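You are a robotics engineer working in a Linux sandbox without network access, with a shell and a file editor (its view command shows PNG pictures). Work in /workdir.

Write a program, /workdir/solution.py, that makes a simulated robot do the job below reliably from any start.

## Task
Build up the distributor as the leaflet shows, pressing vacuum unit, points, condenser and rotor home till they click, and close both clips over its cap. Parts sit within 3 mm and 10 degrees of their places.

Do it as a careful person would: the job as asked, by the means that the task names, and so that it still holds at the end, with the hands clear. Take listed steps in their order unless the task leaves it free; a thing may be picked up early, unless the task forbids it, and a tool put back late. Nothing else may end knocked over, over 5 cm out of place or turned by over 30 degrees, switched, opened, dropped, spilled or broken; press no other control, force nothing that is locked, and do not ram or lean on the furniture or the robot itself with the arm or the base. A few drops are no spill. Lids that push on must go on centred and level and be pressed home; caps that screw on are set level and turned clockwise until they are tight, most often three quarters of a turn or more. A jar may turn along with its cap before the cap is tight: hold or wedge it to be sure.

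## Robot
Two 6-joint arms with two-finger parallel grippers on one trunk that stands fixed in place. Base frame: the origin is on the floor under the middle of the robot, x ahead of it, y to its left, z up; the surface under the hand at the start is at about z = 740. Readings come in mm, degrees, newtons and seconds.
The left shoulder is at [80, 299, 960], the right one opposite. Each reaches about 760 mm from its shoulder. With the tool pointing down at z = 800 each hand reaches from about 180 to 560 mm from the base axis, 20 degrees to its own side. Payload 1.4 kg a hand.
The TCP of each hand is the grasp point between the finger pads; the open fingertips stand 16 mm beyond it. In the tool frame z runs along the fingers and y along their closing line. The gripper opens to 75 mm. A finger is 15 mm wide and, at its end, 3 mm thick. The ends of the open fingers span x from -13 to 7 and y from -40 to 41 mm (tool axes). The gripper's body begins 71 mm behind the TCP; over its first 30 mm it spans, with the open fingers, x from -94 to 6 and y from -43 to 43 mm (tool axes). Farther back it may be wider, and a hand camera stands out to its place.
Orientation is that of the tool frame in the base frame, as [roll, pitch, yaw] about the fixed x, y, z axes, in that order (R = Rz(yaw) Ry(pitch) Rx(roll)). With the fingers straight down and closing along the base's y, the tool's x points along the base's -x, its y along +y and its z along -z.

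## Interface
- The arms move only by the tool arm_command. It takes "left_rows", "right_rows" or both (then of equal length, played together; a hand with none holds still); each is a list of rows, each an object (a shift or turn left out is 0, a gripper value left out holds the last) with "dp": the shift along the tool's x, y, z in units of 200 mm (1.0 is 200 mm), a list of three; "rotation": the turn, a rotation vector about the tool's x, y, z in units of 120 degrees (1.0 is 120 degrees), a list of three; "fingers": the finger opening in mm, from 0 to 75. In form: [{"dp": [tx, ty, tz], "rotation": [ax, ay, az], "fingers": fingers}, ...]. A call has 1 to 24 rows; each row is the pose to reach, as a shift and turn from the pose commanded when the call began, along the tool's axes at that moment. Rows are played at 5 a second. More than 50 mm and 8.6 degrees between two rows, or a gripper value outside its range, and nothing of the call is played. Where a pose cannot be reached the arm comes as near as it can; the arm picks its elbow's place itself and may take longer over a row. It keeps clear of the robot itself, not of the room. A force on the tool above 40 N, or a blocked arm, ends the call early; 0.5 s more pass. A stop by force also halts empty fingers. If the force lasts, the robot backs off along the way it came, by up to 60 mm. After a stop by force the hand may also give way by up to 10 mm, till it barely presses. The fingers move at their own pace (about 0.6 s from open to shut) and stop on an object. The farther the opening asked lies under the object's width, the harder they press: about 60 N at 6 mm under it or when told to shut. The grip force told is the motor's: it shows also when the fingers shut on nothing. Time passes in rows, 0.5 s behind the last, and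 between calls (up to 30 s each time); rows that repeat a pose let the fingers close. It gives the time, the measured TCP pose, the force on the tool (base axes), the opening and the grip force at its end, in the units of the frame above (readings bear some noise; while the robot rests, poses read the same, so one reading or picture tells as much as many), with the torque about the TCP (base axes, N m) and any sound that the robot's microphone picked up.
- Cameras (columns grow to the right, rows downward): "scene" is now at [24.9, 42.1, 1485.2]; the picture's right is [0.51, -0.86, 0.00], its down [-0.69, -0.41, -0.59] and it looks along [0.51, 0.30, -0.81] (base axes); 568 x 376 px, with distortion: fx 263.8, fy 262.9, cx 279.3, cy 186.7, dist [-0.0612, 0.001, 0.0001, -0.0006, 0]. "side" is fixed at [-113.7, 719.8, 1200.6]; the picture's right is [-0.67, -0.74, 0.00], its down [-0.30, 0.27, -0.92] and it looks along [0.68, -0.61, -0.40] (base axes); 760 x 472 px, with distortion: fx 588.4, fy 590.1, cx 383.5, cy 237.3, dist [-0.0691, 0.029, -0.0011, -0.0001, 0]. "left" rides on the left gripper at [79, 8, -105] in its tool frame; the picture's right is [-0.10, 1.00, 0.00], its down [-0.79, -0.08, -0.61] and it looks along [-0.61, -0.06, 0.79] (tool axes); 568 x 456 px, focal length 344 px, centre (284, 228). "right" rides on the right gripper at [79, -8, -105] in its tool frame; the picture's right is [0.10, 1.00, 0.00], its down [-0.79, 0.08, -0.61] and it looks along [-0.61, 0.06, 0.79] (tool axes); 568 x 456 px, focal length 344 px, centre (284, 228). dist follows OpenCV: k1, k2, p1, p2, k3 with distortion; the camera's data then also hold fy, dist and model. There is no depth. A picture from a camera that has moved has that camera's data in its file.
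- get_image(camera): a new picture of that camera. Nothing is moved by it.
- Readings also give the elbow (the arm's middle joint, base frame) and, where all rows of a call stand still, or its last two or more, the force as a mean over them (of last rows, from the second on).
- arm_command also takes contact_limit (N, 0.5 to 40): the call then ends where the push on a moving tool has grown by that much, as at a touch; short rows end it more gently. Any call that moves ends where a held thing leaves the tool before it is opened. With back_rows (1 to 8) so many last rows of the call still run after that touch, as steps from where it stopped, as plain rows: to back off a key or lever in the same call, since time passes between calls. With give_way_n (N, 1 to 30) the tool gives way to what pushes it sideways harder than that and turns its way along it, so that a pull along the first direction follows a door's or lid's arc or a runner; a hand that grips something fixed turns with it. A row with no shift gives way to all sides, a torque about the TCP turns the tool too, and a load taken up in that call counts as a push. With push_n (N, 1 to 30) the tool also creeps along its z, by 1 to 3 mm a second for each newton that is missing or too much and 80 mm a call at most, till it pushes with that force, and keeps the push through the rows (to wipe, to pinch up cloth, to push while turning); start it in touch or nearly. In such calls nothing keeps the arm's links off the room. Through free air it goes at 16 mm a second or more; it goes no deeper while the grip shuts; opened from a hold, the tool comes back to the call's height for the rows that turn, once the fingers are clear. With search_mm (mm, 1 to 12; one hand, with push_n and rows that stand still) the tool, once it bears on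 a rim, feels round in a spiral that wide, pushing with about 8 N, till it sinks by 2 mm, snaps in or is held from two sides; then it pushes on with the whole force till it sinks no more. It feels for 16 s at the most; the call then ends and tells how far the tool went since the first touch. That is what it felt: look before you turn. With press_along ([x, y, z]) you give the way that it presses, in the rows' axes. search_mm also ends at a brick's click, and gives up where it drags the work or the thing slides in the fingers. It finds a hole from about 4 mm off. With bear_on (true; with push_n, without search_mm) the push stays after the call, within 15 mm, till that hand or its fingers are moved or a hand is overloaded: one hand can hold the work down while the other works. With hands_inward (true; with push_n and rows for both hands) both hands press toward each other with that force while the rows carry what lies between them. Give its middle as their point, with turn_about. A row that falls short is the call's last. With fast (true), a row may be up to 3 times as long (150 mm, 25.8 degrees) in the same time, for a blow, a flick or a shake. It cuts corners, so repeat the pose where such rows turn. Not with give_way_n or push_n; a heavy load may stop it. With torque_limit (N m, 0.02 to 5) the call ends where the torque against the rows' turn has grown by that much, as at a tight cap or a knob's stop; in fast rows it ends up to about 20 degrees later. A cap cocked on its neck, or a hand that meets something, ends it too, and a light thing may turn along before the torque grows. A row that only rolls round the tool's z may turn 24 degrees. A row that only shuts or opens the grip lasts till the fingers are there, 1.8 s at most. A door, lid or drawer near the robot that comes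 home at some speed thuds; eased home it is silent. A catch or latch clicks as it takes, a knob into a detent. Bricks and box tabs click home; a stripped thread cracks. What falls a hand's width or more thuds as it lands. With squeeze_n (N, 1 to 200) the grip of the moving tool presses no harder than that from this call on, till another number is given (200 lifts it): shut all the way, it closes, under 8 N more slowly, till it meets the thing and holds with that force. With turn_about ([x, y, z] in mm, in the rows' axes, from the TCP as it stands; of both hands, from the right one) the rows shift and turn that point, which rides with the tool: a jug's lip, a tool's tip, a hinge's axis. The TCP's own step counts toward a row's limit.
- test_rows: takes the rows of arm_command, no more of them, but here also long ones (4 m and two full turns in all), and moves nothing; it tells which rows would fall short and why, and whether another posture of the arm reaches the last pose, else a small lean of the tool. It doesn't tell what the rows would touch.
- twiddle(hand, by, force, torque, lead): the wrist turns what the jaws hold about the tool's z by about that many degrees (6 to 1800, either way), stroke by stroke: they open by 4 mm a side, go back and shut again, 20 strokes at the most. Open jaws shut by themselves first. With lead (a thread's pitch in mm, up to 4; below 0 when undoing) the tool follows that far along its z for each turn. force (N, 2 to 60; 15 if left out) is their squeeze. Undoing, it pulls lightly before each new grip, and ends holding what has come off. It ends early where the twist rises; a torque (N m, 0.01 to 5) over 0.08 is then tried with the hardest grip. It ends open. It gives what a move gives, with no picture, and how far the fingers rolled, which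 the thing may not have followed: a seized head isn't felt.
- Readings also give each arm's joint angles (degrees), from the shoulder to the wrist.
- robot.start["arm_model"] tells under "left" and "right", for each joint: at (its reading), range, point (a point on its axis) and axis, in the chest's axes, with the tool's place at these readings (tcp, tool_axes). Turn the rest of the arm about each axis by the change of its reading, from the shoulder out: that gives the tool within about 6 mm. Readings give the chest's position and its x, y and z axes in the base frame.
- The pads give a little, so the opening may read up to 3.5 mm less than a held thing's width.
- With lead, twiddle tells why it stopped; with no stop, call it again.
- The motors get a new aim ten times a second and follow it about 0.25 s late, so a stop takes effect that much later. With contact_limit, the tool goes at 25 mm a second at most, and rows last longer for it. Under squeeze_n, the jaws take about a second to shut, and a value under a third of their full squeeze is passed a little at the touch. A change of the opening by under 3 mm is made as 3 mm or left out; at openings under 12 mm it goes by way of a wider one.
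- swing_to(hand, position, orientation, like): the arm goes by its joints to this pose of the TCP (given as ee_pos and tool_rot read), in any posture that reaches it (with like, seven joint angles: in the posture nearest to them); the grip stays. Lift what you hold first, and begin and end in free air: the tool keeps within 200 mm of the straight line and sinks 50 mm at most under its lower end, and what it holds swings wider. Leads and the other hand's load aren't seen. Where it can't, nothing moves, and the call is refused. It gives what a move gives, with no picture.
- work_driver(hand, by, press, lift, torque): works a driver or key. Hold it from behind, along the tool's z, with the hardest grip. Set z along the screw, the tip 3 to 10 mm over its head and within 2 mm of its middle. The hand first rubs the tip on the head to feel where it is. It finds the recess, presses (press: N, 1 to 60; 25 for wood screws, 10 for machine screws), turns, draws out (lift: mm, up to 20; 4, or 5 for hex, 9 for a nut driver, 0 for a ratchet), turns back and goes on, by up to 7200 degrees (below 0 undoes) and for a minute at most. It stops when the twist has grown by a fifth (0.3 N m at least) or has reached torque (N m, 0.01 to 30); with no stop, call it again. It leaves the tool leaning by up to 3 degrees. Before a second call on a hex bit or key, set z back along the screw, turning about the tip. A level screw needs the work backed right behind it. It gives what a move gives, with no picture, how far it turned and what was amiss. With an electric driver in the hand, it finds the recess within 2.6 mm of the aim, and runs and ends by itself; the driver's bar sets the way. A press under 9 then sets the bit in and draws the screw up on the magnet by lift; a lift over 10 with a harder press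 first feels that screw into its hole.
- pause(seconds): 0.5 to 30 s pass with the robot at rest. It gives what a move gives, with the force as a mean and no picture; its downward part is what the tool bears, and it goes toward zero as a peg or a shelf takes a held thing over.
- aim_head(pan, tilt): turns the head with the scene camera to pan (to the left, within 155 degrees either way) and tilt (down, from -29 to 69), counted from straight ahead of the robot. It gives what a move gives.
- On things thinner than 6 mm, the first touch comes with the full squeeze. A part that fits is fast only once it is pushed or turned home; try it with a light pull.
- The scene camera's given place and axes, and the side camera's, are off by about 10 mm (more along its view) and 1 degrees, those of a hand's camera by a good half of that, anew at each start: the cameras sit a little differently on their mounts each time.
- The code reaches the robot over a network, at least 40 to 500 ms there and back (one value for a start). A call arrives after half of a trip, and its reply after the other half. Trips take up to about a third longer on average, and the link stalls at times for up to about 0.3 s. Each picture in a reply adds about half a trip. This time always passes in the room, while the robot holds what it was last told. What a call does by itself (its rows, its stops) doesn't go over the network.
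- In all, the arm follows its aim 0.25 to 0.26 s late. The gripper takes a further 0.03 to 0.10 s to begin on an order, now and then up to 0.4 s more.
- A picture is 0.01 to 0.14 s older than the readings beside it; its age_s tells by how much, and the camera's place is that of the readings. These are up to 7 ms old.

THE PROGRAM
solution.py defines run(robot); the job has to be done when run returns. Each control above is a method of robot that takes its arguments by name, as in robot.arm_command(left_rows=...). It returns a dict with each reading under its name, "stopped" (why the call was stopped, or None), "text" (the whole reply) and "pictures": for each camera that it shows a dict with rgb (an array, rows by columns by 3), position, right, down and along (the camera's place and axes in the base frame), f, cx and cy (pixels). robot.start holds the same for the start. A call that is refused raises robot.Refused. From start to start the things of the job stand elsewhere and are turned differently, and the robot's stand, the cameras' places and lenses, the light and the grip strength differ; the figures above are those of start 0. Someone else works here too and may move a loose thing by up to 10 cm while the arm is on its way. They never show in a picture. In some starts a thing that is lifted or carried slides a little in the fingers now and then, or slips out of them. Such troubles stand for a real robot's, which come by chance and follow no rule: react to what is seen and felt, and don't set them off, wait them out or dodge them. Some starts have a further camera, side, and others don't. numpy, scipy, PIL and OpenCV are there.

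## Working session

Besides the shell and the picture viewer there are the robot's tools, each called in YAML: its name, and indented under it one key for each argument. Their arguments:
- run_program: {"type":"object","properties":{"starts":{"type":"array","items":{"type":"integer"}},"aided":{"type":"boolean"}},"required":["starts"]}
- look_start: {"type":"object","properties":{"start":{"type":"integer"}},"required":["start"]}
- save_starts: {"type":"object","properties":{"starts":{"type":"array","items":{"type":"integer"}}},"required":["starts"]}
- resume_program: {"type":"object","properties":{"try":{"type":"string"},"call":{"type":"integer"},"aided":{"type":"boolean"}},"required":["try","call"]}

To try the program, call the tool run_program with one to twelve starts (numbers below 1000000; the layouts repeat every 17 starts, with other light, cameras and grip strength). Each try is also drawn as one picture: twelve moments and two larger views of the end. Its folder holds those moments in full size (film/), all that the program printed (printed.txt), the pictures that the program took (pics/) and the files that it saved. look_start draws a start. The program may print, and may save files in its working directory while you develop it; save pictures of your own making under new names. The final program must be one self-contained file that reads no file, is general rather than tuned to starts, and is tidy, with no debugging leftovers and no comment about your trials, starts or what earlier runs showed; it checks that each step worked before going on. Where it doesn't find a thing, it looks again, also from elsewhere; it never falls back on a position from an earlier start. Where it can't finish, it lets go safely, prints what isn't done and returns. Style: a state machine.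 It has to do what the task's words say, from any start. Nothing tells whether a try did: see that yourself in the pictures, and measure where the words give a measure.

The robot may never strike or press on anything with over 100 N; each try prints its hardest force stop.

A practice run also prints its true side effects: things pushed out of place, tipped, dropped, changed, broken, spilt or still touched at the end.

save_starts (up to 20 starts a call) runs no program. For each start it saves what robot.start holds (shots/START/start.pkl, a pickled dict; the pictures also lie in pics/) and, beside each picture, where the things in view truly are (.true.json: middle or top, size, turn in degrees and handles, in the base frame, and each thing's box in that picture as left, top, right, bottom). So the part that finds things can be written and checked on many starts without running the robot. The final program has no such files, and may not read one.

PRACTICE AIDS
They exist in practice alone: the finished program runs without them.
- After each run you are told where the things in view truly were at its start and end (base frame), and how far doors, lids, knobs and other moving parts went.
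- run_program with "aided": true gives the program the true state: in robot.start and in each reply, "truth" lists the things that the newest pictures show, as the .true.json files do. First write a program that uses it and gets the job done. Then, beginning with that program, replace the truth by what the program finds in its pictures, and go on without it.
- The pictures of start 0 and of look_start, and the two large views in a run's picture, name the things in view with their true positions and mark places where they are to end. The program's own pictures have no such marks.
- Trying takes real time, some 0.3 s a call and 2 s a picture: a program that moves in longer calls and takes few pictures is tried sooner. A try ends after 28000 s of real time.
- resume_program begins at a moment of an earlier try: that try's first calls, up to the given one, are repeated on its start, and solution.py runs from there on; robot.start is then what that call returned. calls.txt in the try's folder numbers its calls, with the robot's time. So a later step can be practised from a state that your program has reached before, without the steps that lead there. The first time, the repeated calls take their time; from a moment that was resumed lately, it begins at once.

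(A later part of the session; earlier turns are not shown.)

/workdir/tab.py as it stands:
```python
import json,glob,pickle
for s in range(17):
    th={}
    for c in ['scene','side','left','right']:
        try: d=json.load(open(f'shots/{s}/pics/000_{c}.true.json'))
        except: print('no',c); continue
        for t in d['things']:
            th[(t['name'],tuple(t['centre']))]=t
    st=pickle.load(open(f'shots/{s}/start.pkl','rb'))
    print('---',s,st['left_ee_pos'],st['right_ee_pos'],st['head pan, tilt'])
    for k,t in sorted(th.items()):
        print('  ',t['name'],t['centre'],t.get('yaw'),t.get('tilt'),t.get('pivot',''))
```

```bash
cd /workdir && cat mdl.py && cat dev.py
```

```text
from dev import *
globals().update(load_src('a_geom','c_fit'))
np.set_printoptions(precision=2,suppress=True,linewidth=170)
ALU,BLUE,STEEL,DARK,BRASS,RED,ORANGE,MAROON,BAND,BLACK,WOOD,FINGER=range(12)
class P(dict):
    __getattr__=dict.__getitem__
def clip(p):
    # shut: z up from pivot, +y outward
    return [box(-p.cw,p.cw,-p.ct,p.ct,0,p.cl,STEEL),box(-p.cw,p.cw,-p.ch,0,p.cl-p.cht,p.cl,STEEL),
            placed(box(-p.cw,p.cw,-p.ct,p.ct,0,p.tl,STEEL),rx(-p.ta),(0,0,p.tz))]
def house(p):
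    s=[box(-p.bx,p.bx,-p.by,p.by,0,p.bz,BLUE),box(-p.px,p.px,-p.py,p.py,p.bz,p.pz,BLUE)]
    s+=[placed(lathe([(p.sr,p.bz),(p.sr,p.bz+p.sh)],STEEL,14),None,(a*p.sx,b*p.sy,0)) for a in(-1,1) for b in(-1,1)]
    s+=[lathe([(p.r0,p.z0-10),(p.r0,p.z0),(p.ro,p.z0),(p.ro,p.zr),(p.ri+p.ch1,p.zr),(p.ri,p.zr-p.ch1),(p.ri,p.zf),(p.rb+p.ch2,p.zf),(p.rb,p.zf-p.ch2),(p.rb,p.zf-30)],[ALU]*8+[BLACK],48)]
    w=math.sqrt(p.ri**2-p.fx**2); a=math.asin(w/p.ri); t=np.linspace(-a,a,9)
    s+=[loft([np.stack([p.ri*np.cos(t),p.ri*np.sin(t),0*t+z],1) for z in(p.zf,p.fz)],ALU)]
    s+=both_ways(box(p.l0,p.l1,-p.lw,p.lw,p.lz0,p.lz1,ALU))
    s+=[placed(lathe([(p.vo,20),(p.vo,p.vx),(p.vi+p.ch3,p.vx),(p.vi,p.vx-p.ch3),(p.vi,p.vx-14)],[ALU]*3+[BLACK],24),ry(-90),(0,0,p.vz))]
    s+=both_ways(box(p.e0,p.e1,44,p.ey,p.ez0,p.ez1,ALU),box(-p.e1,-p.e0,44,p.ey,p.ez0,p.ez1,ALU))
    s+=both_ways(*[placed(c,rx(-75),(0,56.2,66)) for c in clip(p)])
    return s
HP=P(bx=55,by=60,bz=8,px=20,py=20,pz=38,sr=4.5,sh=1,sx=43,sy=48,r0=14,z0=60,ro=46,zr=78,ri=41.7,ch1=1,zf=66,rb=6.3,ch2=1.2,fx=33.5,fz=75,l0=45,l1=50,lw=11,lz0=66,lz1=77,
     vo=10,vx=46,vi=6.2,ch3=1,vz=50,e0=7,e1=9.5,ey=60,ez0=60,ez1=70,cw=6,ct=1,cl=40,ch=8,cht=2,tl=14,ta=35,tz=39)
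def draw(pic,items,z=3,box=None,img=None,faint=False):
    im=cv2.resize(pic.raw[:,:,::-1] if img is None else img,None,fx=z,fy=z,interpolation=cv2.INTER_CUBIC)
    allp=[]
    for o,col in items:
        for u in o.pixels: cv2.circle(im,tuple(np.round(((u+.5)*z-.5)*8).astype(int)),6,col,-1,cv2.LINE_AA,3)
        allp.append(o.pixels)
    if box is None:
        allp=np.vstack(allp); lo=np.maximum(allp.min(0)-10,0); hi=allp.max(0)+10; box=(*lo,*hi)
    b=(np.array(box)*z).astype(int)
    return im[b[1]:b[3],b[0]:b[2]][::-1,::-1]
def tile(ims,cols,labels=None):
    h=max(i.shape[0] for i in ims); w=max(i.shape[1] for i in ims); rows=(len(ims)+cols-1)//cols
    M=np.zeros((rows*h,cols*w,3),np.uint8)
    for k,i in enumerate(ims):
        M[k//cols*h:k//cols*h+i.shape[0],k%cols*w:k%cols*w+i.shape[1]]=i
        if labels: cv2.putText(M,str(labels[k]),(k%cols*w+3,k//cols*h+16),0,.55,(0,255,255),2)
    return M
def getpic(p):
    q=Picture(p); q.raw=p['rgb']; return q
def slide(pic,o,R=40):
    st=np.arange(-R,R+1,1.5); d=np.stack(np.meshgrid(st,st),-1).reshape(-1,2)
    k=np.random.default_rng(0).permutation(len(o.pixels))[:350]
    s=pic.edge_strength(o.pixels[k][:,None]+d[None],o.normals[k]); s=s**2/(s**2+.6)
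    sc=(s*o.length[k,None]).sum(0)/o.length[k].sum()
    return d[sc.argmax()],sc.max()
def fit6(pic,mesh,T,others=(),widths=(4,2.5,1.5,1,0.8),sig=(10,10,10,5,5,5)):
    T0=T; L0=np.diag(1/np.array(sig,float)**2)
    for w in widths:
        o=Outline(pic,mesh,T,others)
        if len(o.pixels)<10: return T,0,o
        pl,cl=edge_peaks(pic,o,max(3,2.5*w)); J=pixel_slopes(pic,T,o.local,o.normals); x=np.zeros(6); x0=step_between(T0,T)
        for it in range(8):
            r,tr=match_edges(pl,cl,J@x,w); W=tr*o.length/(10*w*w)
            x=x+np.linalg.solve(J.T@(J*W[:,None])+L0,J.T@(W*r)-L0@(x+x0))
        T=T@step_pose(x)
    return T,float((tr*o.length).sum()/o.length.sum()),Outline(pic,mesh,T,others)
def coarse(pic,mesh,T,others=(),R=45):
    o=Outline(pic,mesh,T,others); d,s=slide(pic,o,R); c=o.pixels.mean(0)
    a,b=unit(pic.rays(c)),unit(pic.rays(c+d))
    return pose(rotmat(np.cross(a,b)/DEG))@T,s
def refine(builder,prm,free,views,widths,sigp=2.0,sigT=(1.5,1.5,1.5,.5,.5,.5),others=None,verbose=True):
    """views: list of [pic,T(cam<-obj)]; joint fit of dimensions and per-view poses"""
    prm=P(prm); p0=dict(prm); T0=[v[1].copy() for v in views]; k=len(free); L0=np.diag(1/np.array(sigT,float)**2)
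    for w in widths:
        cache={}; data=[]
        for vi,(pic,T) in enumerate(views):
            args=getattr(pic,'args',())
            if args not in cache:
                m=Mesh(*builder(prm,*args)); dV=[]
                for n in free:
                    q=P(prm); q[n]+=0.01; dV.append((np.vstack([s[0] for s in builder(q,*args)])-m.points)/0.01)
                cache[args]=m,np.array(dV).reshape(k,len(m.points),3)
            m,dV=cache[args]
            o=Outline(pic,m,T,others(pic,T) if others else ()); pl,cl=edge_peaks(pic,o,max(3,2.5*w)); J=pixel_slopes(pic,T,o.local,o.normals)
            e,sh=o.source; dP=dV[:,e[:,0]]*(1-sh)+dV[:,e[:,1]]*sh
            data.append((pl,cl,J,np.einsum('knj,nj->nk',dP,J[:,:3]),o.length,step_between(T0[vi],T)))
        n=len(views); x=np.zeros(k+6*n)
        for it in range(10):
            A=np.zeros((len(x),len(x))); b=np.zeros(len(x)); sc=[]
            A[:k,:k]+=np.eye(k)/sigp**2; b[:k]-=(x[:k]+np.array([prm[f]-p0[f] for f in free]))/sigp**2
            for i,(pl,cl,J,K,ln,x0) in enumerate(data):
                idx=np.r_[0:k,k+6*i:k+6*i+6]; JJ=np.hstack([K,J]); r,tr=match_edges(pl,cl,JJ@x[idx],w); W=tr*ln/(10*w*w)
                A[np.ix_(idx,idx)]+=JJ.T@(JJ*W[:,None]); b[idx]+=JJ.T@(W*r); s=idx[k:]; Li=getattr(views[i][0],'L0',L0); A[np.ix_(s,s)]+=Li; b[s]-=Li@(x[s]+x0); sc.append((tr*ln).sum()/max(ln.sum(),1))
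            x+=np.linalg.solve(A,b)
        for j,f in enumerate(free): prm[f]=prm[f]+x[j]
        for i,v in enumerate(views): v[1]=v[1]@step_pose(x[k+6*i:k+6*i+6])
    sd=np.sqrt(np.diag(np.linalg.inv(A)))[:k]
    if verbose: print('score',np.array(sc),np.mean(sc)); print(', '.join(f'{f}={prm[f]:.2f}'+('?' if s>.25 else '') for f,s in zip(free,sd)))
    return prm
def ortho(pic,T,z,lo,hi,S=8,grid=10,R=None):
    xs=np.arange(lo[0],hi[0],1/S); ys=np.arange(hi[1],lo[1],-1/S); g=np.stack(np.meshgrid(xs,ys),-1)
    X=np.dstack([g,np.full(g.shape[:2],float(z))]); X=X if R is None else X@R.T
    u=pic.project(carry(T,X)).astype(np.float32); im=cv2.remap(pic.raw[:,:,::-1],u[...,0],u[...,1],cv2.INTER_CUBIC)
    for x in range(int(math.ceil(lo[0]/grid)*grid),int(hi[0]),grid):
        for y in range(int(math.ceil(lo[1]/grid)*grid),int(hi[1]),grid):
            cv2.drawMarker(im,(int((x-lo[0])*S),int((hi[1]-y)*S)),(255,0,255) if x*y==0 else (0,255,0),cv2.MARKER_CROSS,5,1)
    return im
def accum(views,curve,lo,hi,S=20,cell=0.15,grid=1):
    """edge evidence for a family of curves curve(a,b)->(n,k,3) points along each curve"""
    a=np.arange(lo[0],hi[0],cell); b=np.arange(hi[1],lo[1],-cell); A,B=np.meshgrid(a,b); A=A.ravel();B=B.ravel(); acc=np.zeros(len(A)); 
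    X,dX=curve(A,B)
    for pic,T in views:
        u=pic.project(carry(T,X)); t=pic.project(carry(T,X+0.1*dX))-u; t/=np.linalg.norm(t,axis=2,keepdims=True)+1e-9
        for c in range(0,len(A),30000):
            sl=slice(c,c+30000); dx,dy=sample(pic.dx,u[sl]),sample(pic.dy,u[sl]); tx,ty=t[sl,:,:1],t[sl,:,1:]
            s=np.maximum(np.sqrt(((dx*ty-dy*tx)**2).mean(2))-np.sqrt(((dx*tx+dy*ty)**2).mean(2)),0)
            acc[sl]+=(np.minimum(s,12)*pic.holds(u[sl])).mean(1)
    acc=acc.reshape(len(b),len(a)); acc=(acc-acc.min())/np.ptp(acc)
    im=cv2.applyColorMap((cv2.resize(acc,None,fx=S*cell,fy=S*cell,interpolation=cv2.INTER_CUBIC).clip(0,1)*255).astype(np.uint8),cv2.COLORMAP_INFERNO)
    for x in range(int(math.ceil(lo[0])),int(hi[0])+1):
        for y in range(int(math.ceil(lo[1])),int(hi[1])+1):
            if x%5==0 and y%5==0:
                c=(int((x-lo[0])*S),int((hi[1]-y)*S)); cv2.drawMarker(im,c,(0,255,0),cv2.MARKER_CROSS,5,1); cv2.putText(im,f'{x},{y}',(c[0]+2,c[1]-2),0,.33,(0,255,0),1)
    from scipy.ndimage import maximum_filter
    pk=np.argwhere((acc==maximum_filter(acc,7))&(acc>.3)); pk=sorted(pk,key=lambda p:-acc[tuple(p)])[:14]
    print(' '.join(f'({a[j]:.1f},{b[i]:.1f}):{acc[i,j]:.2f}' for i,j in pk))
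    return im
def circles(R=np.eye(3),at=(0,0,0),n=36,arc=(0,360)):
    t=np.radians(np.linspace(*arc,n,endpoint=False))
    def f(r,z):
        X=np.stack([r[:,None]*np.cos(t),r[:,None]*np.sin(t),z[:,None]+0*t],-1); d=np.stack([-np.sin(t),np.cos(t),0*t],-1)[None]
        return X@R.T+at,d@R.T
    return f
def lines(axis,t0,t1,n=10,mirror=False):
    t=np.linspace(t0,t1,n)
    def f(a,b):
        c=[a[:,None]+0*t,b[:,None]+0*t]; c.insert(axis,t+0*a[:,None]); X=np.stack(c,-1)
        if mirror: X=np.concatenate([X,X*[-1,-1,1]],1)
        return X,np.eye(3)[axis]
    return f
def pocket(cx,cy,a,b,w,z0,z1,c):
    R=lambda g,z:rectangle(cx-a-g,cx+a+g,cy-b-g,cy+b+g,z)
    return loft([R(w,z0),R(w,z1),R(c,z1),R(0,z1-c),R(0,z0)],STEEL,caps=False)
def plate(p):
    return [flatted(lathe([(p.rb,0),(p.R,0),(p.R,p.t),(p.rb,p.t)],STEEL,48,caps=False),high=p.fx),
      lathe([(p.ro,p.t),(p.ro,p.h-p.c1),(p.ro-p.c1,p.h),(p.rb+p.c2,p.h),(p.rb,p.h-p.c2),(p.rb,0)],BRASS,24,caps=False),
      pocket(p.ax,p.ay,p.aa,p.ab,p.w,p.t,p.pz,p.pc),pocket(p.bx,p.by,p.ba,p.bb,p.w,p.t,p.pz,p.pc),
      placed(lathe([(p.sr,p.t),(p.sr,p.sz)],STEEL,12),None,(p.s1x,p.s1y,0)),placed(lathe([(p.sr,p.t),(p.sr,p.sz)],STEEL,12),None,(p.s2x,p.s2y,0))]
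PP=P(rb=6.3,R=41,t=4,fx=33,ro=11,h=18,c1=.8,c2=1,ax=0,ay=24,aa=14.4,ab=7.4,w=1.8,pz=8,pc=.8,bx=0,by=-25,ba=12.4,bb=8.4,sr=2.8,sz=5.5,s1x=-31,s1y=0,s2x=23,s2y=0)
def vac(p):  # axis along x, plug tip at x=0 pointing +x
    pr=[(p.n2,-p.L),(p.n1,-p.L+p.nl),(p.n0,-p.L+p.nl),(p.n0,-p.x7),(p.r6,-p.x6),(p.rc,-p.x5),(p.rc,-p.x4),(p.rr,-p.x4),(p.rr,-p.x3),(p.rc,-p.x3),(p.rc,-p.x2),(p.r1,-p.x1b),(p.rn,-p.x1),(p.rn,-p.x0),(p.rp,-p.x0),(p.rp,-p.cp),(p.rp-p.cp,0)]
    return [placed(lathe(pr,[BRASS]*14+[STEEL]*2,32),ry(90))]
VP=P(n2=2.2,n1=3.5,n0=2.5,nl=4,L=63,x7=49,r6=18,x6=47,rc=21,x5=43,x4=37.5,rr=22.5,x3=34.5,x2=29,r1=17,x1b=25,rn=10,x1=23,x0=12,rp=6,cp=1)
def points(p):
    return [box(-p.a,p.a,-p.b,p.b,0,p.t,STEEL),box(-p.r0,-p.r1,-p.rb,p.rb,p.t,p.rz,RED),box(p.w0,p.w1,-p.wb,p.wb,p.t,p.wz,STEEL),
       placed(lathe([(p.pr,p.rz),(p.pr,p.rz+p.ph)],BRASS,10),None,(-(p.r0+p.r1)/2,0,0))]
TP=P(a=14,b=7,t=3,r0=14,r1=2,rb=7,rz=16,w0=11.5,w1=14,wb=7,wz=16,pr=2.5,ph=1)
def cond(p):
    pr=[(p.re,-p.le),(p.re,-p.l),(p.r-p.c,-p.l),(p.r,-p.l+p.c),(p.r,-p.lb),(p.r+.2,-p.lb),(p.r+.2,p.lb)]; pr=pr[:6]+[(r,-z) for r,z in pr[:6]][::-1]
    return [box(-p.a,p.a,-p.b,p.b,0,p.t,STEEL),placed(lathe(pr,[BLACK,STEEL,STEEL,STEEL,BAND,BAND,BAND,STEEL,STEEL,STEEL,BLACK],20),ry(90),(0,0,p.z)),box(-p.sl,p.sl,-p.sb,p.sb,p.t,p.sz,STEEL)]
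CP=P(a=12,b=8,t=2,re=4.5,le=12,l=11.5,r=7.5,c=1,lb=4,z=9.5,sl=4,sb=7.6,sz=8)
def shaft(p):
    s=[flatted(lathe([(p.rs-p.tc,0),(p.rs,p.tc),(p.rs,p.tz)],STEEL,20),-p.tw,p.tw),lathe([(p.rs,p.tz),(p.rs,p.c0)],STEEL,20),lathe([(p.rc,p.c0),(p.rc,p.d0)],STEEL,20),
       lathe([(p.R,p.d0),(p.R,p.d1)],DARK,48),lathe([(p.rh,p.d1),(p.rh,p.h1)],STEEL,24),lathe([(p.rn,p.h1),(p.rn,p.n1)],STEEL,20),
       flatted(lathe([(p.rt,p.n1),(p.rt,p.L-p.ct),(p.rt-p.ct,p.L)],STEEL,20),-p.fw,p.fw)]
    return s+both_ways(placed(lathe([(p.pr,p.d1),(p.pr,p.pz-p.pc),(p.pr-p.pc,p.pz)],STEEL,10),None,(p.px,p.py,0)),placed(lathe([(p.qr,p.d1),(p.qr,p.qz)],STEEL,8),None,(p.qx,p.qy,0)))
SP=P(rs=6,tc=.5,tz=6,tw=2,c0=58,rc=9,d0=68,R=35,d1=71,rh=12,h1=76,rn=6,n1=82,rt=5,ct=1,L=94,fw=5.1,pr=1.8,pz=82,pc=.6,px=0,py=22,qr=1.3,qz=77,qx=30,qy=-11)
def weight(p): # origin on the shaft axis; hole at angle 0, body counter-clockwise
    t=np.radians(np.linspace(0,p.arc,13)); sec=lambda a:np.array([[r*math.cos(a),r*math.sin(a),z] for r,z in((p.r0,0),(p.r0,p.h),(p.r1,p.h),(p.r1,0))])
    t2=np.radians(np.linspace(180,360,11)); 
    rings=[sec(a) for a in t]
    c=(p.r0+p.r1)/2; e=(p.r1-p.r0)/2
    ends=[np.array([[c+sx*e*math.cos(a),-e*math.sin(a),z] for sx,z in((-1,0),(-1,p.h),(1,p.h),(1,0))]) for a in np.radians(np.linspace(80,16,5))]
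    return [loft(ends+rings,DARK),placed(lathe([(p.rh,-.05),(p.rh,p.h+.05)],BLACK,12),None,(p.hx,p.hy,0))]
WP=P(r0=15,r1=29,h=9,arc=80,rh=2.4,hx=22,hy=0)
def rotor(p):
    return [lathe([(p.r,0),(p.r,p.h)],ORANGE,28),box(0,p.a,-p.b,p.b,p.z0,p.h,ORANGE),box(p.s0,p.s1,-p.sb,p.sb,p.h,p.sz,BRASS)]
RP=P(r=12,h=17,a=27,b=6.5,z0=9,s0=-3,s1=30,sb=3.3,sz=18)
def cap(p):
    s=[lathe([(p.r0,0),(p.r0,p.z1),(p.r2,p.z2),(p.r3,p.z3),(p.r4,p.z4),(p.r5,p.z5),(p.r6,p.z6)],MAROON,48)]
    tower=lambda r,z0,z1,rb:[lathe([(r,z0),(r,z1-p.tc),(r-p.tc,z1),(rb,z1),(p.ri,z1),(p.ri,z1-8)],[MAROON,MAROON,MAROON,BRASS,BLACK],16)]
    s+=tower(p.cr,p.z5,p.cz,p.rb)+[placed(t,None,rz(60*k)@[p.tp,0,0]) for k in range(6) for t in tower(p.tr,p.z3,p.tz,p.rb)]
    return s+both_ways(box(-p.lw,p.lw,44,p.ly,p.lz0,p.lz1,MAROON))
KP=P(r0=49.5,z1=8,r2=48,z2=11,r3=46,z3=58,r4=38,z4=65,r5=22,z5=70,r6=8,z6=72,cr=9,cz=100,tr=6.5,tz=80,tp=33,tc=1,rb=4.2,ri=3,lw=7,ly=53,lz0=16,lz1=23)
def block(p): return [box(-p.a,p.a,-p.a,p.a,0,p.h,WOOD),lathe([(p.r,p.h-5),(p.r,p.h+.05)],BLACK,16)]
BP=P(a=22,h=40,r=7)
MODELS=dict(house=(house,HP),plate=(plate,PP),vac=(vac,VP),points=(points,TP),cond=(cond,CP),shaft=(shaft,SP),weight=(weight,WP),rotor=(rotor,RP),cap=(cap,KP),block=(block,BP))
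def search(pics,cams,mesh,cands,R=5,stepmm=1):
    st=np.arange(-R,R+.1,stepmm); d=np.stack(np.meshgrid(st,st),-1).reshape(-1,2); d=np.c_[d,0*d[:,0]]; best=(-1,None)
    for T in cands:
        sc=0
        for pic,C in zip(pics,cams):
            o=Outline(pic,mesh,inv(C)@T,spacing=5)
            if len(o.pixels)<5: continue
            u=pic.project(carry(inv(C),carry(T,o.local)[:,None]+d[None])); s=pic.edge_strength(u,o.normals); sc=sc+(s**2/(s**2+.6)*o.length[:,None]).sum(0)/o.length.sum()
        if np.max(sc)>best[0]: best=(np.max(sc),pose(None,d[np.argmax(sc)])@T)
    return best

FZ=[-62,-50,-35,-20,-8,2,10,16]
def fingers(p,op):
    rings=[np.array([[p[f'f{k}'],p[f'j{k}'],z],[p[f'n{k}'],p[f'i{k}'],z],[p[f'm{k}'],p[f'i{k}']+p[f't{k}'],z],[p[f'f{k}'],p[f'j{k}']+p[f'u{k}'],z]])+[0,op/2,0] for k,z in enumerate(FZ)]
    return [loft(rings,FINGER),loft([r[::-1]*[1,-1,1] for r in rings],FINGER)]
FP=P()
for k,(f,n,t,u,i) in enumerate(zip([-92,-64,-42,-27,-17,-10,-6,-3],[6,6,6,6,6,6,5,4],[28,24,17,11,6.5,4.5,3,1.5],[8,8,7,6,5,4,3,1.5],[2,1.5,1,.5,0,0,0,0])):
    FP.update({f'f{k}':f,f'n{k}':n,f'm{k}':n,f't{k}':t,f'u{k}':u,f'i{k}':i,f'j{k}':i})
"""development helpers"""
import sys,pickle,glob,os
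def load_src(*names):
    g={}
    for n in names: exec(compile(open(f'/workdir/src/{n}.py').read(),f'/workdir/src/{n}.py','exec'),g)
    return g
```

run_program:
  starts: [12]

```text
start 12: the program ran to its end; ended at 160 s after 74 calls; force stops 0; side effects: none; picture: runs/012_start12/film.png
truly, at the start (base frame, mm): breaker plate middle [269.0, 271.0, 749.0], turned -72.0 degrees; distributor shaft middle [279.0, 2.0, 762.0], turned 102.0 degrees; advance weight middle [287.0, -241.0, 744.0], turned 92.0 degrees; advance weight middle [305.0, -155.0, 744.0], turned 91.0 degrees; distributor cap middle [474.0, -292.0, 790.0], turned 168.0 degrees; vacuum unit middle [304.0, 149.0, 763.0], turned -118.0 degrees; breaker points middle [545.0, -34.0, 747.0], turned -167.0 degrees; condenser middle [554.0, 244.0, 748.0], turned 167.0 degrees; rotor middle [499.0, -50.0, 749.0], turned 125.0 degrees; right spring clip middle [413.0, -106.0, 812.0], turned to 75.0 degrees (shut 0.0, open 75.0); left spring clip middle [413.0, 56.0, 812.0], turned to 75.0 degrees (shut 0.0, open 75.0); distributor leaflet middle [672.0, -15.0, 873.0], turned -90.0 degrees
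truly, at the end (base frame, mm): breaker plate middle [269.0, 271.0, 749.0], turned -72.0 degrees; distributor shaft middle [279.0, 2.0, 762.0], turned 102.0 degrees; advance weight middle [287.0, -241.0, 744.0], turned 92.0 degrees; advance weight middle [305.0, -155.0, 744.0], turned 91.0 degrees; distributor cap middle [474.0, -292.0, 790.0], turned 168.0 degrees; vacuum unit middle [304.0, 149.0, 763.0], turned -118.0 degrees; breaker points middle [545.0, -34.0, 747.0], turned -167.0 degrees; condenser middle [554.0, 244.0, 748.0], turned 167.0 degrees; rotor middle [499.0, -50.0, 749.0], turned 125.0 degrees; left spring clip middle [413.0, 56.0, 812.0], turned to 75.0 degrees (shut 0.0, open 75.0); right spring clip middle [413.0, -106.0, 812.0], turned to 75.0 degrees (shut 0.0, open 75.0); jerky middle [308.0, 530.0, 750.0], turned 0.0 degrees; smoked cheese middle [463.0, 530.0, 751.0], turned 0.0 degrees; distributor leaflet middle [672.0, -15.0, 873.0], turned -90.0 degrees; green gift box inner wall middle [373.0, 644.0, 741.0], turned to -0.0 degrees (shut 90.0, open 0.0)
truly, parts that move: right spring clip turns from 0 (shut) to 75 (open) degrees: 75 at the start, 75 to 75 on the way, 75 at the end; left spring clip turns from 0 (shut) to 75 (open) degrees: 75 at the start, 75 to 75 on the way, 75 at the end; green gift box inner wall turns from 90 (shut) to 0 (open) degrees: -0 at the start, -0 to -0 on the way, -0 at the end
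[0.59 0.44 2.12 0.61 0.54 1.26 0.72 0.43 1.01 0.58 0.52 1.3  0.81 0.33 1.06] [ 0.16  0.73  0.01  0.32  0.3   0.35 -0.13 -0.82 -0.52 -0.27 -0.33 -0.38]
[0.68 0.56 1.02 0.38 0.42 0.69 0.48 0.27 0.78 0.52 0.23 0.94 0.66 0.47 0.61] [ 0.21  0.57  0.32  0.51  0.22  0.32 -0.22 -0.6  -0.65 -0.33 -0.21 -0.32]
```

View /workdir/start0/pics/000_scene.png

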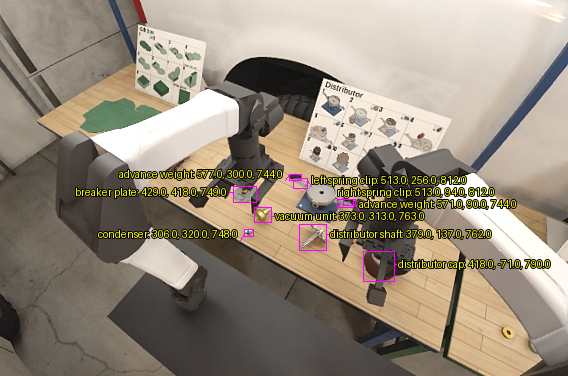

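```bash
cd /workdir && cat runs/012_start12/out.txt; head -30 runs/012_start12/calls.txt | cut -c1-200; ls v | head -50; ls runs
```

```text
[ 0.09 -0.4  -0.65 -0.69  0.22 -1.65  1.62  0.24 -1.39 -0.46  0.97 -1.8  -0.54 -0.64 -1.11] [ 0.21  0.53  0.16  0.2   0.41  0.29 -0.18 -0.64 -0.32 -0.15 -0.19 -0.25]
[-0.16  0.63  1.02 -1.16 -0.31 -1.19 -0.59  0.75 -1.27 -0.9  -0.74 -1.47  0.88  0.2  -0.51] [ 0.17  0.62 -0.04  0.38  0.32  0.36 -0.13 -0.58 -0.59 -0.09 -0.16 -0.17]
[ 1.09  0.48  3.82  0.31 -0.33  0.59  0.18 -0.37 -0.3  -0.92  0.03 -1.38 -0.43  0.29  1.16] [ 0.17  0.71  0.21  0.33  0.29  0.36 -0.13 -0.76 -0.45 -0.33 -0.26 -0.36]
[ 0.73  0.19  1.3  -0.23  0.33 -0.5  -0.25  0.07 -0.59 -0.41 -0.06 -0.7  -0.07 -0.29  0.31] [ 0.18  0.88  0.05  0.43  0.29  0.38 -0.13 -0.72 -0.58 -0.16 -0.32 -0.34]
[-0.4  -0.36 -1.67  0.39  0.56  2.03 -0.24 -0.54  0.49 -0.    0.24 -0.05 -1.52 -0.06 -1.85] [ 0.16  0.74  0.11  0.6   0.31  0.28 -0.13 -0.72 -0.9  -0.31 -0.36 -0.33]
[ 0.41  0.45  2.54 -0.29 -1.04 -0.81 -0.01 -0.19 -1.37  0.   -0.23 -1.52  0.62  0.19  0.57] [ 0.16  0.73  0.01  0.32  0.3   0.35 -0.13 -0.82 -0.52 -0.27 -0.33 -0.38]
[ 1.31 -0.41 -0.07  0.42 -0.14  1.5  -0.13  0.16 -0.47 -0.29  0.04 -0.58 -0.38 -0.09 -0.63] [ 0.16  0.56  0.27  0.32  0.31  0.26 -0.17 -0.82 -0.52 -0.33 -0.29 -0.41]
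[-0.69 -0.66 -1.23 -0.6  -0.24  0.05 -0.66  0.32 -0.42  0.51 -0.31 -0.48  0.76 -0.82  0.72] [ 0.19  0.48  0.32  0.32  0.31  0.19 -0.17 -0.81 -0.44 -0.33 -0.28 -0.24]
[ 0.41 -0.3   0.51  0.3  -0.15  0.64  0.54 -0.02  0.53  0.47  0.09  0.53 -0.8   0.44  0.68] [ 0.19  0.7   0.21  0.31  0.31  0.19 -0.26 -0.7  -0.51 -0.28 -0.28 -0.43]
[-0.26  1.   -0.91 -0.06 -0.07  0.2   0.5  -0.01 -0.99 -0.99  0.16 -1.6   0.72  0.6  -0.17] [ 0.19  0.57  0.33  0.41  0.17  0.15 -0.22 -0.65 -0.62 -0.37 -0.19 -0.34]
[-0.43 -0.38  0.45 -0.48 -0.27  0.29 -0.63  0.55 -1.32  0.22  0.41 -1.32  0.64 -0.06  0.84] [ 0.19  0.74  0.26  0.49  0.19  0.29 -0.26 -0.64 -0.61 -0.31 -0.17 -0.4 ]
[-0.42  0.11 -1.85 -0.12  0.95 -0.28  0.01 -0.07 -0.48  0.21 -0.09 -0.45  0.59  0.25  0.32] [ 0.21  0.57  0.32  0.51  0.22  0.32 -0.22 -0.6  -0.65 -0.33 -0.21 -0.32]
1 1.2 s swing_to
2 3.8 s arm_command
3 6.9 s arm_command
4 9.1 s arm_command
5 10.5 s arm_command
6 12.5 s arm_command
7 14.6 s arm_command
8 16.8 s arm_command
9 19.9 s arm_command
10 22.3 s arm_command
11 23.9 s arm_command
12 25.4 s arm_command
13 27.0 s arm_command
14 29.2 s arm_command
15 31.8 s arm_command
16 35.3 s arm_command
17 37.1 s arm_command
18 38.7 s arm_command
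19 40.6 s arm_command
20 43.2 s arm_command
21 46.6 s arm_command
22 49.3 s arm_command
23 50.3 s arm_command
24 51.4 s arm_command
25 53.2 s arm_command
26 55.4 s arm_command
27 58.6 s arm_command
28 61.1 s arm_command
29 62.3 s arm_command
30 63.7 s arm_command
a.png
b.png
002_start1
003_start0
004_start12
005_start12
006_start12
007_start12
008_start12
009_start12
009_start13
009_start2
009_start4
010_start13
010_start2
010_start4
011_start12
012_start12
```

```bash
cd /workdir && cat t5.py && python3 - <<'E'
import cv2,numpy as np,glob
ims=[]
for s in (1,3,5,7,9,11):
    f=sorted(glob.glob(f'shots/{s}/pics/*right.png'))[0]; ims.append(cv2.imread(f))
cv2.imwrite('v/a.png',np.vstack([np.hstack(ims[:3]),np.hstack(ims[3:])]))
E
python3 - <<'E'
import pickle
d=pickle.load(open('/workdir/fing.pkl','rb')) if 0 else None
E
```

```text
from mdl import *
from kin0 import mount,SIDE,read_pose
import mdl
D=pickle.load(open('runs/007_start12/data.pkl','rb'))
def sil(pic,m,T,zmin=-46):
    o=Outline(pic,m,T,spacing=4); k=(o.sides.min(1)<0)&(o.local[:,2]>zmin)
    for a in('local','pixels','normals','length','sides'): setattr(o,a,getattr(o,a)[k])
    o.source=(o.source[0][k],o.source[1][k]); return o
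groups=[]
for h,ids in(('left',range(5)),('right',range(6,11))):
    groups.append([h,[(getpic(D['pics'][i]),D['pics'][i]['r'][h+'_opening']) for i in ids],inv(mount(h))])
for s in range(17):
    d=pickle.load(open(f'shots/{s}/start.pkl','rb'))
    for h in SIDE: groups.append([h,[(getpic(d['pictures'][h]),d[h+'_opening'])],inv(mount(h))])
p=P(FP); 
for k,t in enumerate([24,21,14.5,9.5,5.5,4,2.8,1.5]): p[f't{k}']=t
def init(g):
    pic,op=g[1][0]; m=Mesh(*fingers(p,op)); T=g[2]; o=sil(pic,m,T); J=pixel_slopes(pic,T,o.local,o.normals); best=[]
    out=np.where(o.sides[:,:1]<0,1,-1)*o.normals; g_=np.log(pic.rgb.mean(2)+8)
    st=np.arange(-14,14.1,1.); X=np.stack(np.meshgrid(st,st,st),-1).reshape(-1,3); sc=[]
    for c in range(0,len(X),4000):
        u=pic.project(carry(T,o.local[::3,None]+X[None,c:c+4000])); n=out[::3,None]
        sc.append(np.clip(sample(g_,u+2.5*n)-sample(g_,u-2.5*n),-.3,.5).mean(0))
    g[2]=T@shift(*X[np.concatenate(sc).argmax()])
for g in groups: init(g)
free=[k for k in p if k[0] in 'fmt' and k[1]!='0']+['n7','n6','u7','j3','j2','j1','j4']; k=len(free); p0=dict(p)
L0=np.diag(1/np.array([5,5,5,.6,.6,.6])**2)
for w in (3,2,1.5,1.2,1,.8,.7,.7):
    cache={}; data=[]
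    for gi,(h,vs,T) in enumerate(groups):
        for pic,op in vs:
            if op not in cache:
                m=Mesh(*fingers(p,op)); cache[op]=m,np.array([(np.vstack([s[0] for s in fingers(P(p,**{n:p[n]+.01}),op)])-m.points)/.01 for n in free])
            m,dV=cache[op]; o=sil(pic,m,T); pl,cl=edge_peaks(pic,o,max(3,2.5*w)); J=pixel_slopes(pic,T,o.local,o.normals); e,sh=o.source
            K=np.einsum('knj,nj->nk',dV[:,e[:,0]]*(1-sh)+dV[:,e[:,1]]*sh,J[:,:3]); data.append((gi,pl,cl,np.hstack([K,J]),o.length))
    x=np.zeros(k+6*len(groups))
    for it in range(8):
        A=np.zeros((len(x),len(x))); b=np.zeros(len(x)); A[:k,:k]+=np.eye(k)/4; b[:k]-=(x[:k]+[p[f]-p0[f] for f in free])/4; sc=[];rs=[]
        for gi,pl,cl,JJ,ln in data:
            idx=np.r_[0:k,k+6*gi:k+6*gi+6]; r,tr=match_edges(pl,cl,JJ@x[idx],w); W=tr*ln/(10*w*w); A[np.ix_(idx,idx)]+=JJ.T@(JJ*W[:,None]); b[idx]+=JJ.T@(W*r); sc.append(tr.mean()); rs.append(np.sqrt((W*r*r).sum()/W.sum()))
        for gi,(h,vs,T) in enumerate(groups):
            s=np.r_[k+6*gi:k+6*gi+6]; f=lambda d:step_between(mount(h),inv(T@step_pose(d))); e0=f(x[s]); Jp=np.array([(f(x[s]+.01*d)-e0)/.01 for d in np.eye(6)]).T
            A[np.ix_(s,s)]+=Jp.T@L0@Jp; b[s]-=Jp.T@L0@e0
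        x+=np.linalg.solve(A,b)
    for j,f in enumerate(free): p[f]+=x[j]
    for gi,g in enumerate(groups): g[2]=g[2]@step_pose(x[k+6*gi:k+6*gi+6])
print(np.array(sc),np.mean(rs))
for c in 'fnmtuij': print(c,np.array([p[f'{c}{i}'] for i in range(8)]))
E=np.array([step_between(mount(h),inv(T)) for h,vs,T in groups]); print(E[:2],groups[26][0],E[26:28]); print(E[2:].mean(0),E[2:].std(0), np.abs(E).max(0))
ims=[]
for gi,vi in((0,0),(1,3),(5,0)):
    h,vs,T=groups[gi]; pic,op=vs[vi]; pic.raw=(255*(pic.raw/255.)**.6).astype(np.uint8); ims.append(draw(pic,[(Outline(pic,Mesh(*fingers(p,op)),T),(0,0,255))],2.4,box=(110,150,480,320)))
pickle.dump(dict(p),open('fing.pkl','wb'))
cv2.imwrite('v/a.png',tile(ims,2))
```

View /workdir/v/a.png

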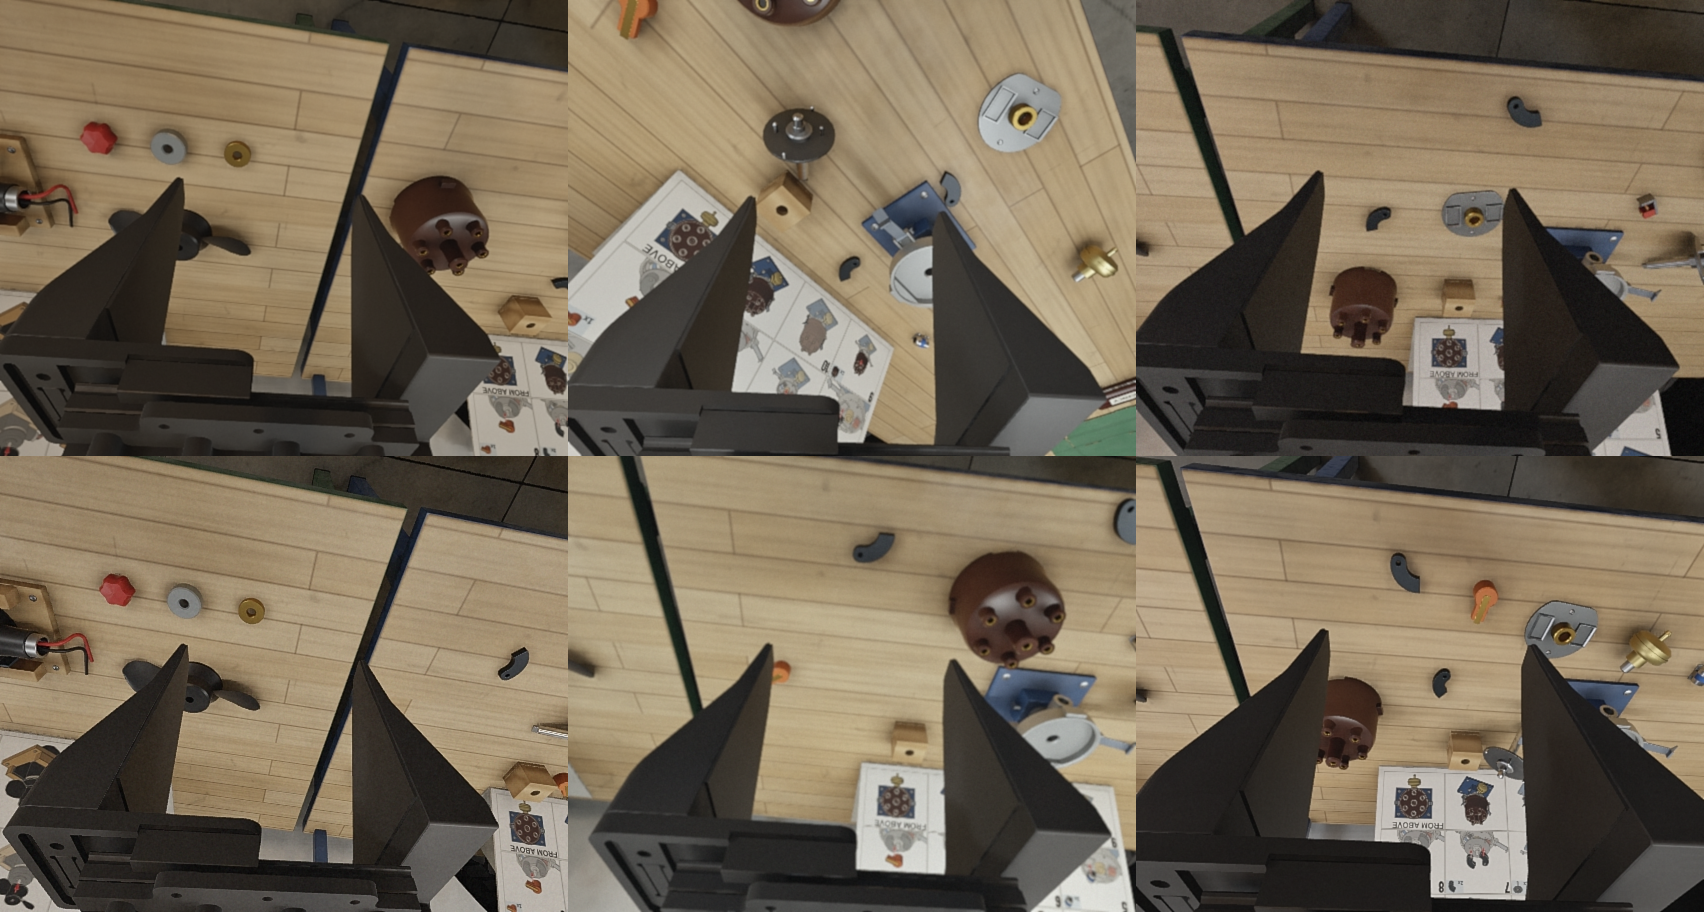

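```bash
cd /workdir && python3 - <<'E'
from mdl import *
import mdl,sys
sys.modules['__main__'].P=P
for f in('house2.pkl','parts1.pkl','fing.pkl'):
    d=pickle.load(open(f,'rb'))
    def show(x):
        if isinstance(x,dict) and all(np.isscalar(v) for v in x.values()): return ' '.join(f'{k}={v:.1f}' for k,v in x.items())
        if isinstance(x,dict): return '\n'.join(f'{k}: {show(v)}' for k,v in x.items())
        if isinstance(x,(tuple,list)): return ' | '.join(show(v) for v in x[:2])
        return str(type(x))
    print(f,show(d)[:3000])
E
sed -n 1,40p t8.py; python3 tab.py | head -40 | cut -c1-260
```

```text
house2.pkl bx=46.8 by=60.6 bz=8.5 px=20.9 py=22.8 pz=34.9 sr=4.9 sh=1.0 sx=35.3 sy=49.2 r0=14.0 z0=67.5 ro=45.2 zr=83.3 ri=40.7 ch1=1.4 zf=73.7 rb=6.1 ch2=1.6 fx=33.1 fz=80.9 l0=44.8 l1=48.4 lw=10.6 lz0=68.9 lz1=81.9 vo=10.7 vx=42.7 vi=5.8 ch3=0.1 vz=54.2 e0=7.0 e1=8.8 ey=58.7 ez0=60.5 ez1=69.0 cw=5.7 ct=0.8 cl=35.0 ch=6.5 cht=2.2 tl=12.5 ta=38.5 tz=33.8 | 29: <class 'numpy.ndarray'>
30: <class 'numpy.ndarray'>
31: <class 'numpy.ndarray'>
32: <class 'numpy.ndarray'>
33: <class 'numpy.ndarray'>
34: <class 'numpy.ndarray'>
35: <class 'numpy.ndarray'>
46: <class 'numpy.ndarray'>
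47: <class 'numpy.ndarray'>
48: <class 'numpy.ndarray'>
49: <class 'numpy.ndarray'>
50: <class 'numpy.ndarray'>
51: <class 'numpy.ndarray'>
52: <class 'numpy.ndarray'>
53: <class 'numpy.ndarray'>
parts1.pkl plate: <class 'str'> | rb=7.5 R=41.0 t=3.1 fx=32.9 ro=11.4 h=17.8 c1=0.0 c2=-0.0 ax=-0.4 ay=25.6 aa=14.8 ab=7.7 w=1.1 pz=7.6 pc=1.1 bx=-0.5 by=-25.6 ba=12.7 bb=8.6 sr=3.0 sz=4.3 s1x=-32.1 s1y=-0.1 s2x=25.1 s2y=-0.0
vac: <class 'str'> | n2=1.9 n1=3.6 n0=3.0 nl=5.8 L=63.0 x7=48.9 r6=16.3 x6=47.3 rc=21.0 x5=43.2 x4=38.0 rr=22.5 x3=34.7 x2=28.8 r1=17.7 x1b=25.9 rn=9.7 x1=24.5 x0=12.6 rp=5.8 cp=0.1
cond: <class 'str'> | a=12.0 b=8.0 t=1.5 re=4.7 le=11.9 l=10.9 r=7.8 c=0.8 lb=3.8 z=8.8 sl=3.8 sb=8.0 sz=7.4
shaft: <class 'str'> | rs=5.9 tc=0.2 tz=6.1 tw=2.4 c0=58.7 rc=9.9 d0=68.7 R=35.0 d1=71.6 rh=12.7 h1=76.5 rn=5.8 n1=84.0 rt=4.7 ct=1.7 L=94.0 fw=5.1 pr=2.2 pz=82.9 pc=1.5 px=0.3 py=22.1 qr=1.6 qz=76.7 qx=31.4 qy=-10.8
w1: <class 'str'> | r0=13.9 r1=29.3 h=8.1 arc=95.7 rh=2.7 hx=21.7 hy=0.0
w2: <class 'str'> | r0=14.0 r1=29.4 h=8.2 arc=95.6 rh=2.8 hx=21.7 hy=0.0
cap: <class 'str'> | r0=50.4 z1=6.6 r2=47.5 z2=10.8 r3=44.1 z3=64.7 r4=39.0 z4=67.7 r5=22.0 z5=70.0 r6=8.0 z6=72.0 cr=8.6 cz=100.0 tr=6.1 tz=81.9 tp=33.0 tc=0.0 rb=3.1 ri=3.2 lw=7.9 ly=53.0 lz0=14.3 lz1=21.6
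points: <class 'str'> | a=14.0 b=7.0 t=3.1 r0=13.7 r1=3.0 rb=7.0 rz=16.4 w0=11.0 w1=14.0 wb=6.9 wz=16.7 pr=2.5 ph=1.0
rotor: <class 'str'> | r=12.0 h=17.0 a=27.5 b=6.4 z0=9.8 s0=-3.5 s1=30.8 sb=3.4 sz=17.9
fing.pkl f0=-92.0 n0=6.0 m0=6.0 t0=24.0 u0=8.0 i0=2.0 j0=2.0 f1=-64.6 n1=6.0 m1=7.8 t1=22.4 u1=8.0 i1=1.5 j1=3.0 f2=-48.8 n2=6.0 m2=7.7 t2=16.7 u2=7.0 i2=1.0 j2=2.3 f3=-35.8 n3=6.0 m3=8.0 t3=10.5 u3=6.0 i3=0.5 j3=1.5 f4=-24.9 n4=6.0 m4=7.2 t4=7.2 u4=5.0 i4=0.0 j4=0.7 f5=-15.3 n5=6.0 m5=7.9 t5=5.0 u5=4.0 i5=0.0 j5=0.0 f6=-8.2 n6=5.0 m6=7.7 t6=3.8 u6=3.0 i6=0.0 j6=0.0 f7=-2.8 n7=7.4 m7=8.3 t7=2.2 u7=1.5 i7=0.0 j7=0.0
from ba import *
D=pickle.load(open('runs/006_start12/data.pkl','rb')); pics=prep(D)
objs,prm,arm,v=pickle.load(open(sys.argv[1],'rb')); prm={k:P(v) for k,v in prm.items()}
fm=Mesh(*fingers(P(pickle.load(open('fing.pkl','rb'))),75))
fing={'left':(fm,inv(mount('left')@step_pose([2.9,-.8,3.7,-.8,-.25,-.4]))),'right':(fm,inv(mount('right')@step_pose([-5.67,-8.66,2.4,.28,-.13,-.15])))}
b=BA(pics,objs,prm,{n:[] for n in prm},arm,fing); b.v=v; M=b.meshes(); ims=[]
z=float(sys.argv[2])
for k in sys.argv[3:]:
    ids=[i for i,p in enumerate(pics) if p['tag']==k]
    for i in ids[::max(1,len(ids)//4)][:4]:
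        o,T=b.outline(i,k,M,3); pic=b.P[i]; pic.raw=(255*(pic.raw/255.)**.75).astype(np.uint8); lo=np.maximum(o.pixels.min(0)-5,0); box=(*lo,*(o.pixels.max(0)+5))
        ims+=[draw(pic,[],z,box),draw(pic,[(o,(0,0,255))],z,box)]
cv2.imwrite('v/a.png',tile(ims,4))
--- 0 [267.1, 290.2, 991.5] [271.7, -14.8, 992.2] [30.7, 53.6]
   advance weight [571.0, 90.0, 744.0] -10.0 0 
   advance weight [577.0, 300.0, 744.0] -10.0 0 
   breaker plate [429.0, 418.0, 749.0] 0.0 0 
   breaker points [519.0, 464.0, 747.0] 4.0 90 
   condenser [306.0, 320.0, 748.0] 35.0 0 
   distributor cap [418.0, -71.0, 790.0] -145.0 0 
   distributor shaft [379.0, 137.0, 762.0] 63.0 65 
   left spring clip [513.0, 256.0, 812.0] None None [513.0, 231.0, 806.0]
   right spring clip [513.0, 94.0, 812.0] None None [513.0, 119.0, 806.0]
   rotor [441.0, 41.0, 749.0] 94.0 0 
   vacuum unit [373.0, 313.0, 763.0] -110.0 90 
--- 1 [294.9, 261.9, 992.0] [298.8, -398.1, 988.3] [-0.5, 60.4]
   advance weight [544.0, 66.0, 744.0] 132.0 0 
   advance weight [599.0, 395.0, 744.0] -115.0 0 
   brass thrust washer [398.0, -435.0, 744.0] -90.0 0 
   breaker plate [619.0, 206.0, 749.0] -92.0 0 
   breaker points [427.0, 166.0, 747.0] -8.0 90 
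   condenser [465.0, 346.0, 748.0] -9.0 0 
   distributor cap [444.0, -189.0, 790.0] -174.0 0 
   distributor shaft [433.0, 30.0, 762.0] -88.0 65 
   left spring clip [513.0, 256.0, 812.0] None None [513.0, 231.0, 806.0]
   new propeller [523.0, -500.0, 757.0] -90.0 0 
   right spring clip [513.0, 94.0, 812.0] None None [513.0, 119.0, 806.0]
   rotor [371.0, 137.0, 749.0] -162.0 0 
   vacuum unit [321.0, 315.0, 763.0] -98.0 90 
   zinc anode [398.0, -510.0, 747.0] -90.0 0 
--- 2 [271.3, 36.3, 993.6] [285.0, -172.8, 992.5] [-10.8, 61.0]
   advance weight [378.0, -79.0, 744.0] 79.0 0 
   advance weight [478.0, -227.0, 744.0] -37.0 0 
   breaker plate [394.0, 172.0, 749.0] 64.0 0 
   breaker points [565.0, -24.0, 747.0] -86.0 90 
   condenser [540.0, 64.0, 748.0] 83.0 0 
   distributor cap [402.0, -398.0, 790.0] -102.0 0 
   distributor shaft [362.0, -277.0, 762.0] -99.0 65 
   left spring clip [463.0, 7.0, 812.0] None None [463.0, -19.0, 806.0]
   right spring clip [463.0, -156.0, 812.0] None None [463.0, -131.0, 806.0]
   rotor [317.0, -117.0, 749.0] -102.0 0 
   vacuum unit [335.0, 39.0, 763.0] -110.0 90 
--- 3 [306.9, 301.5, 992.9] [315.5, -425.1, 992.3] [-46.2, 51.1]Exception ignored on flushing sys.stdout:
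BrokenPipeError: [Errno 32] Broken pipe
```

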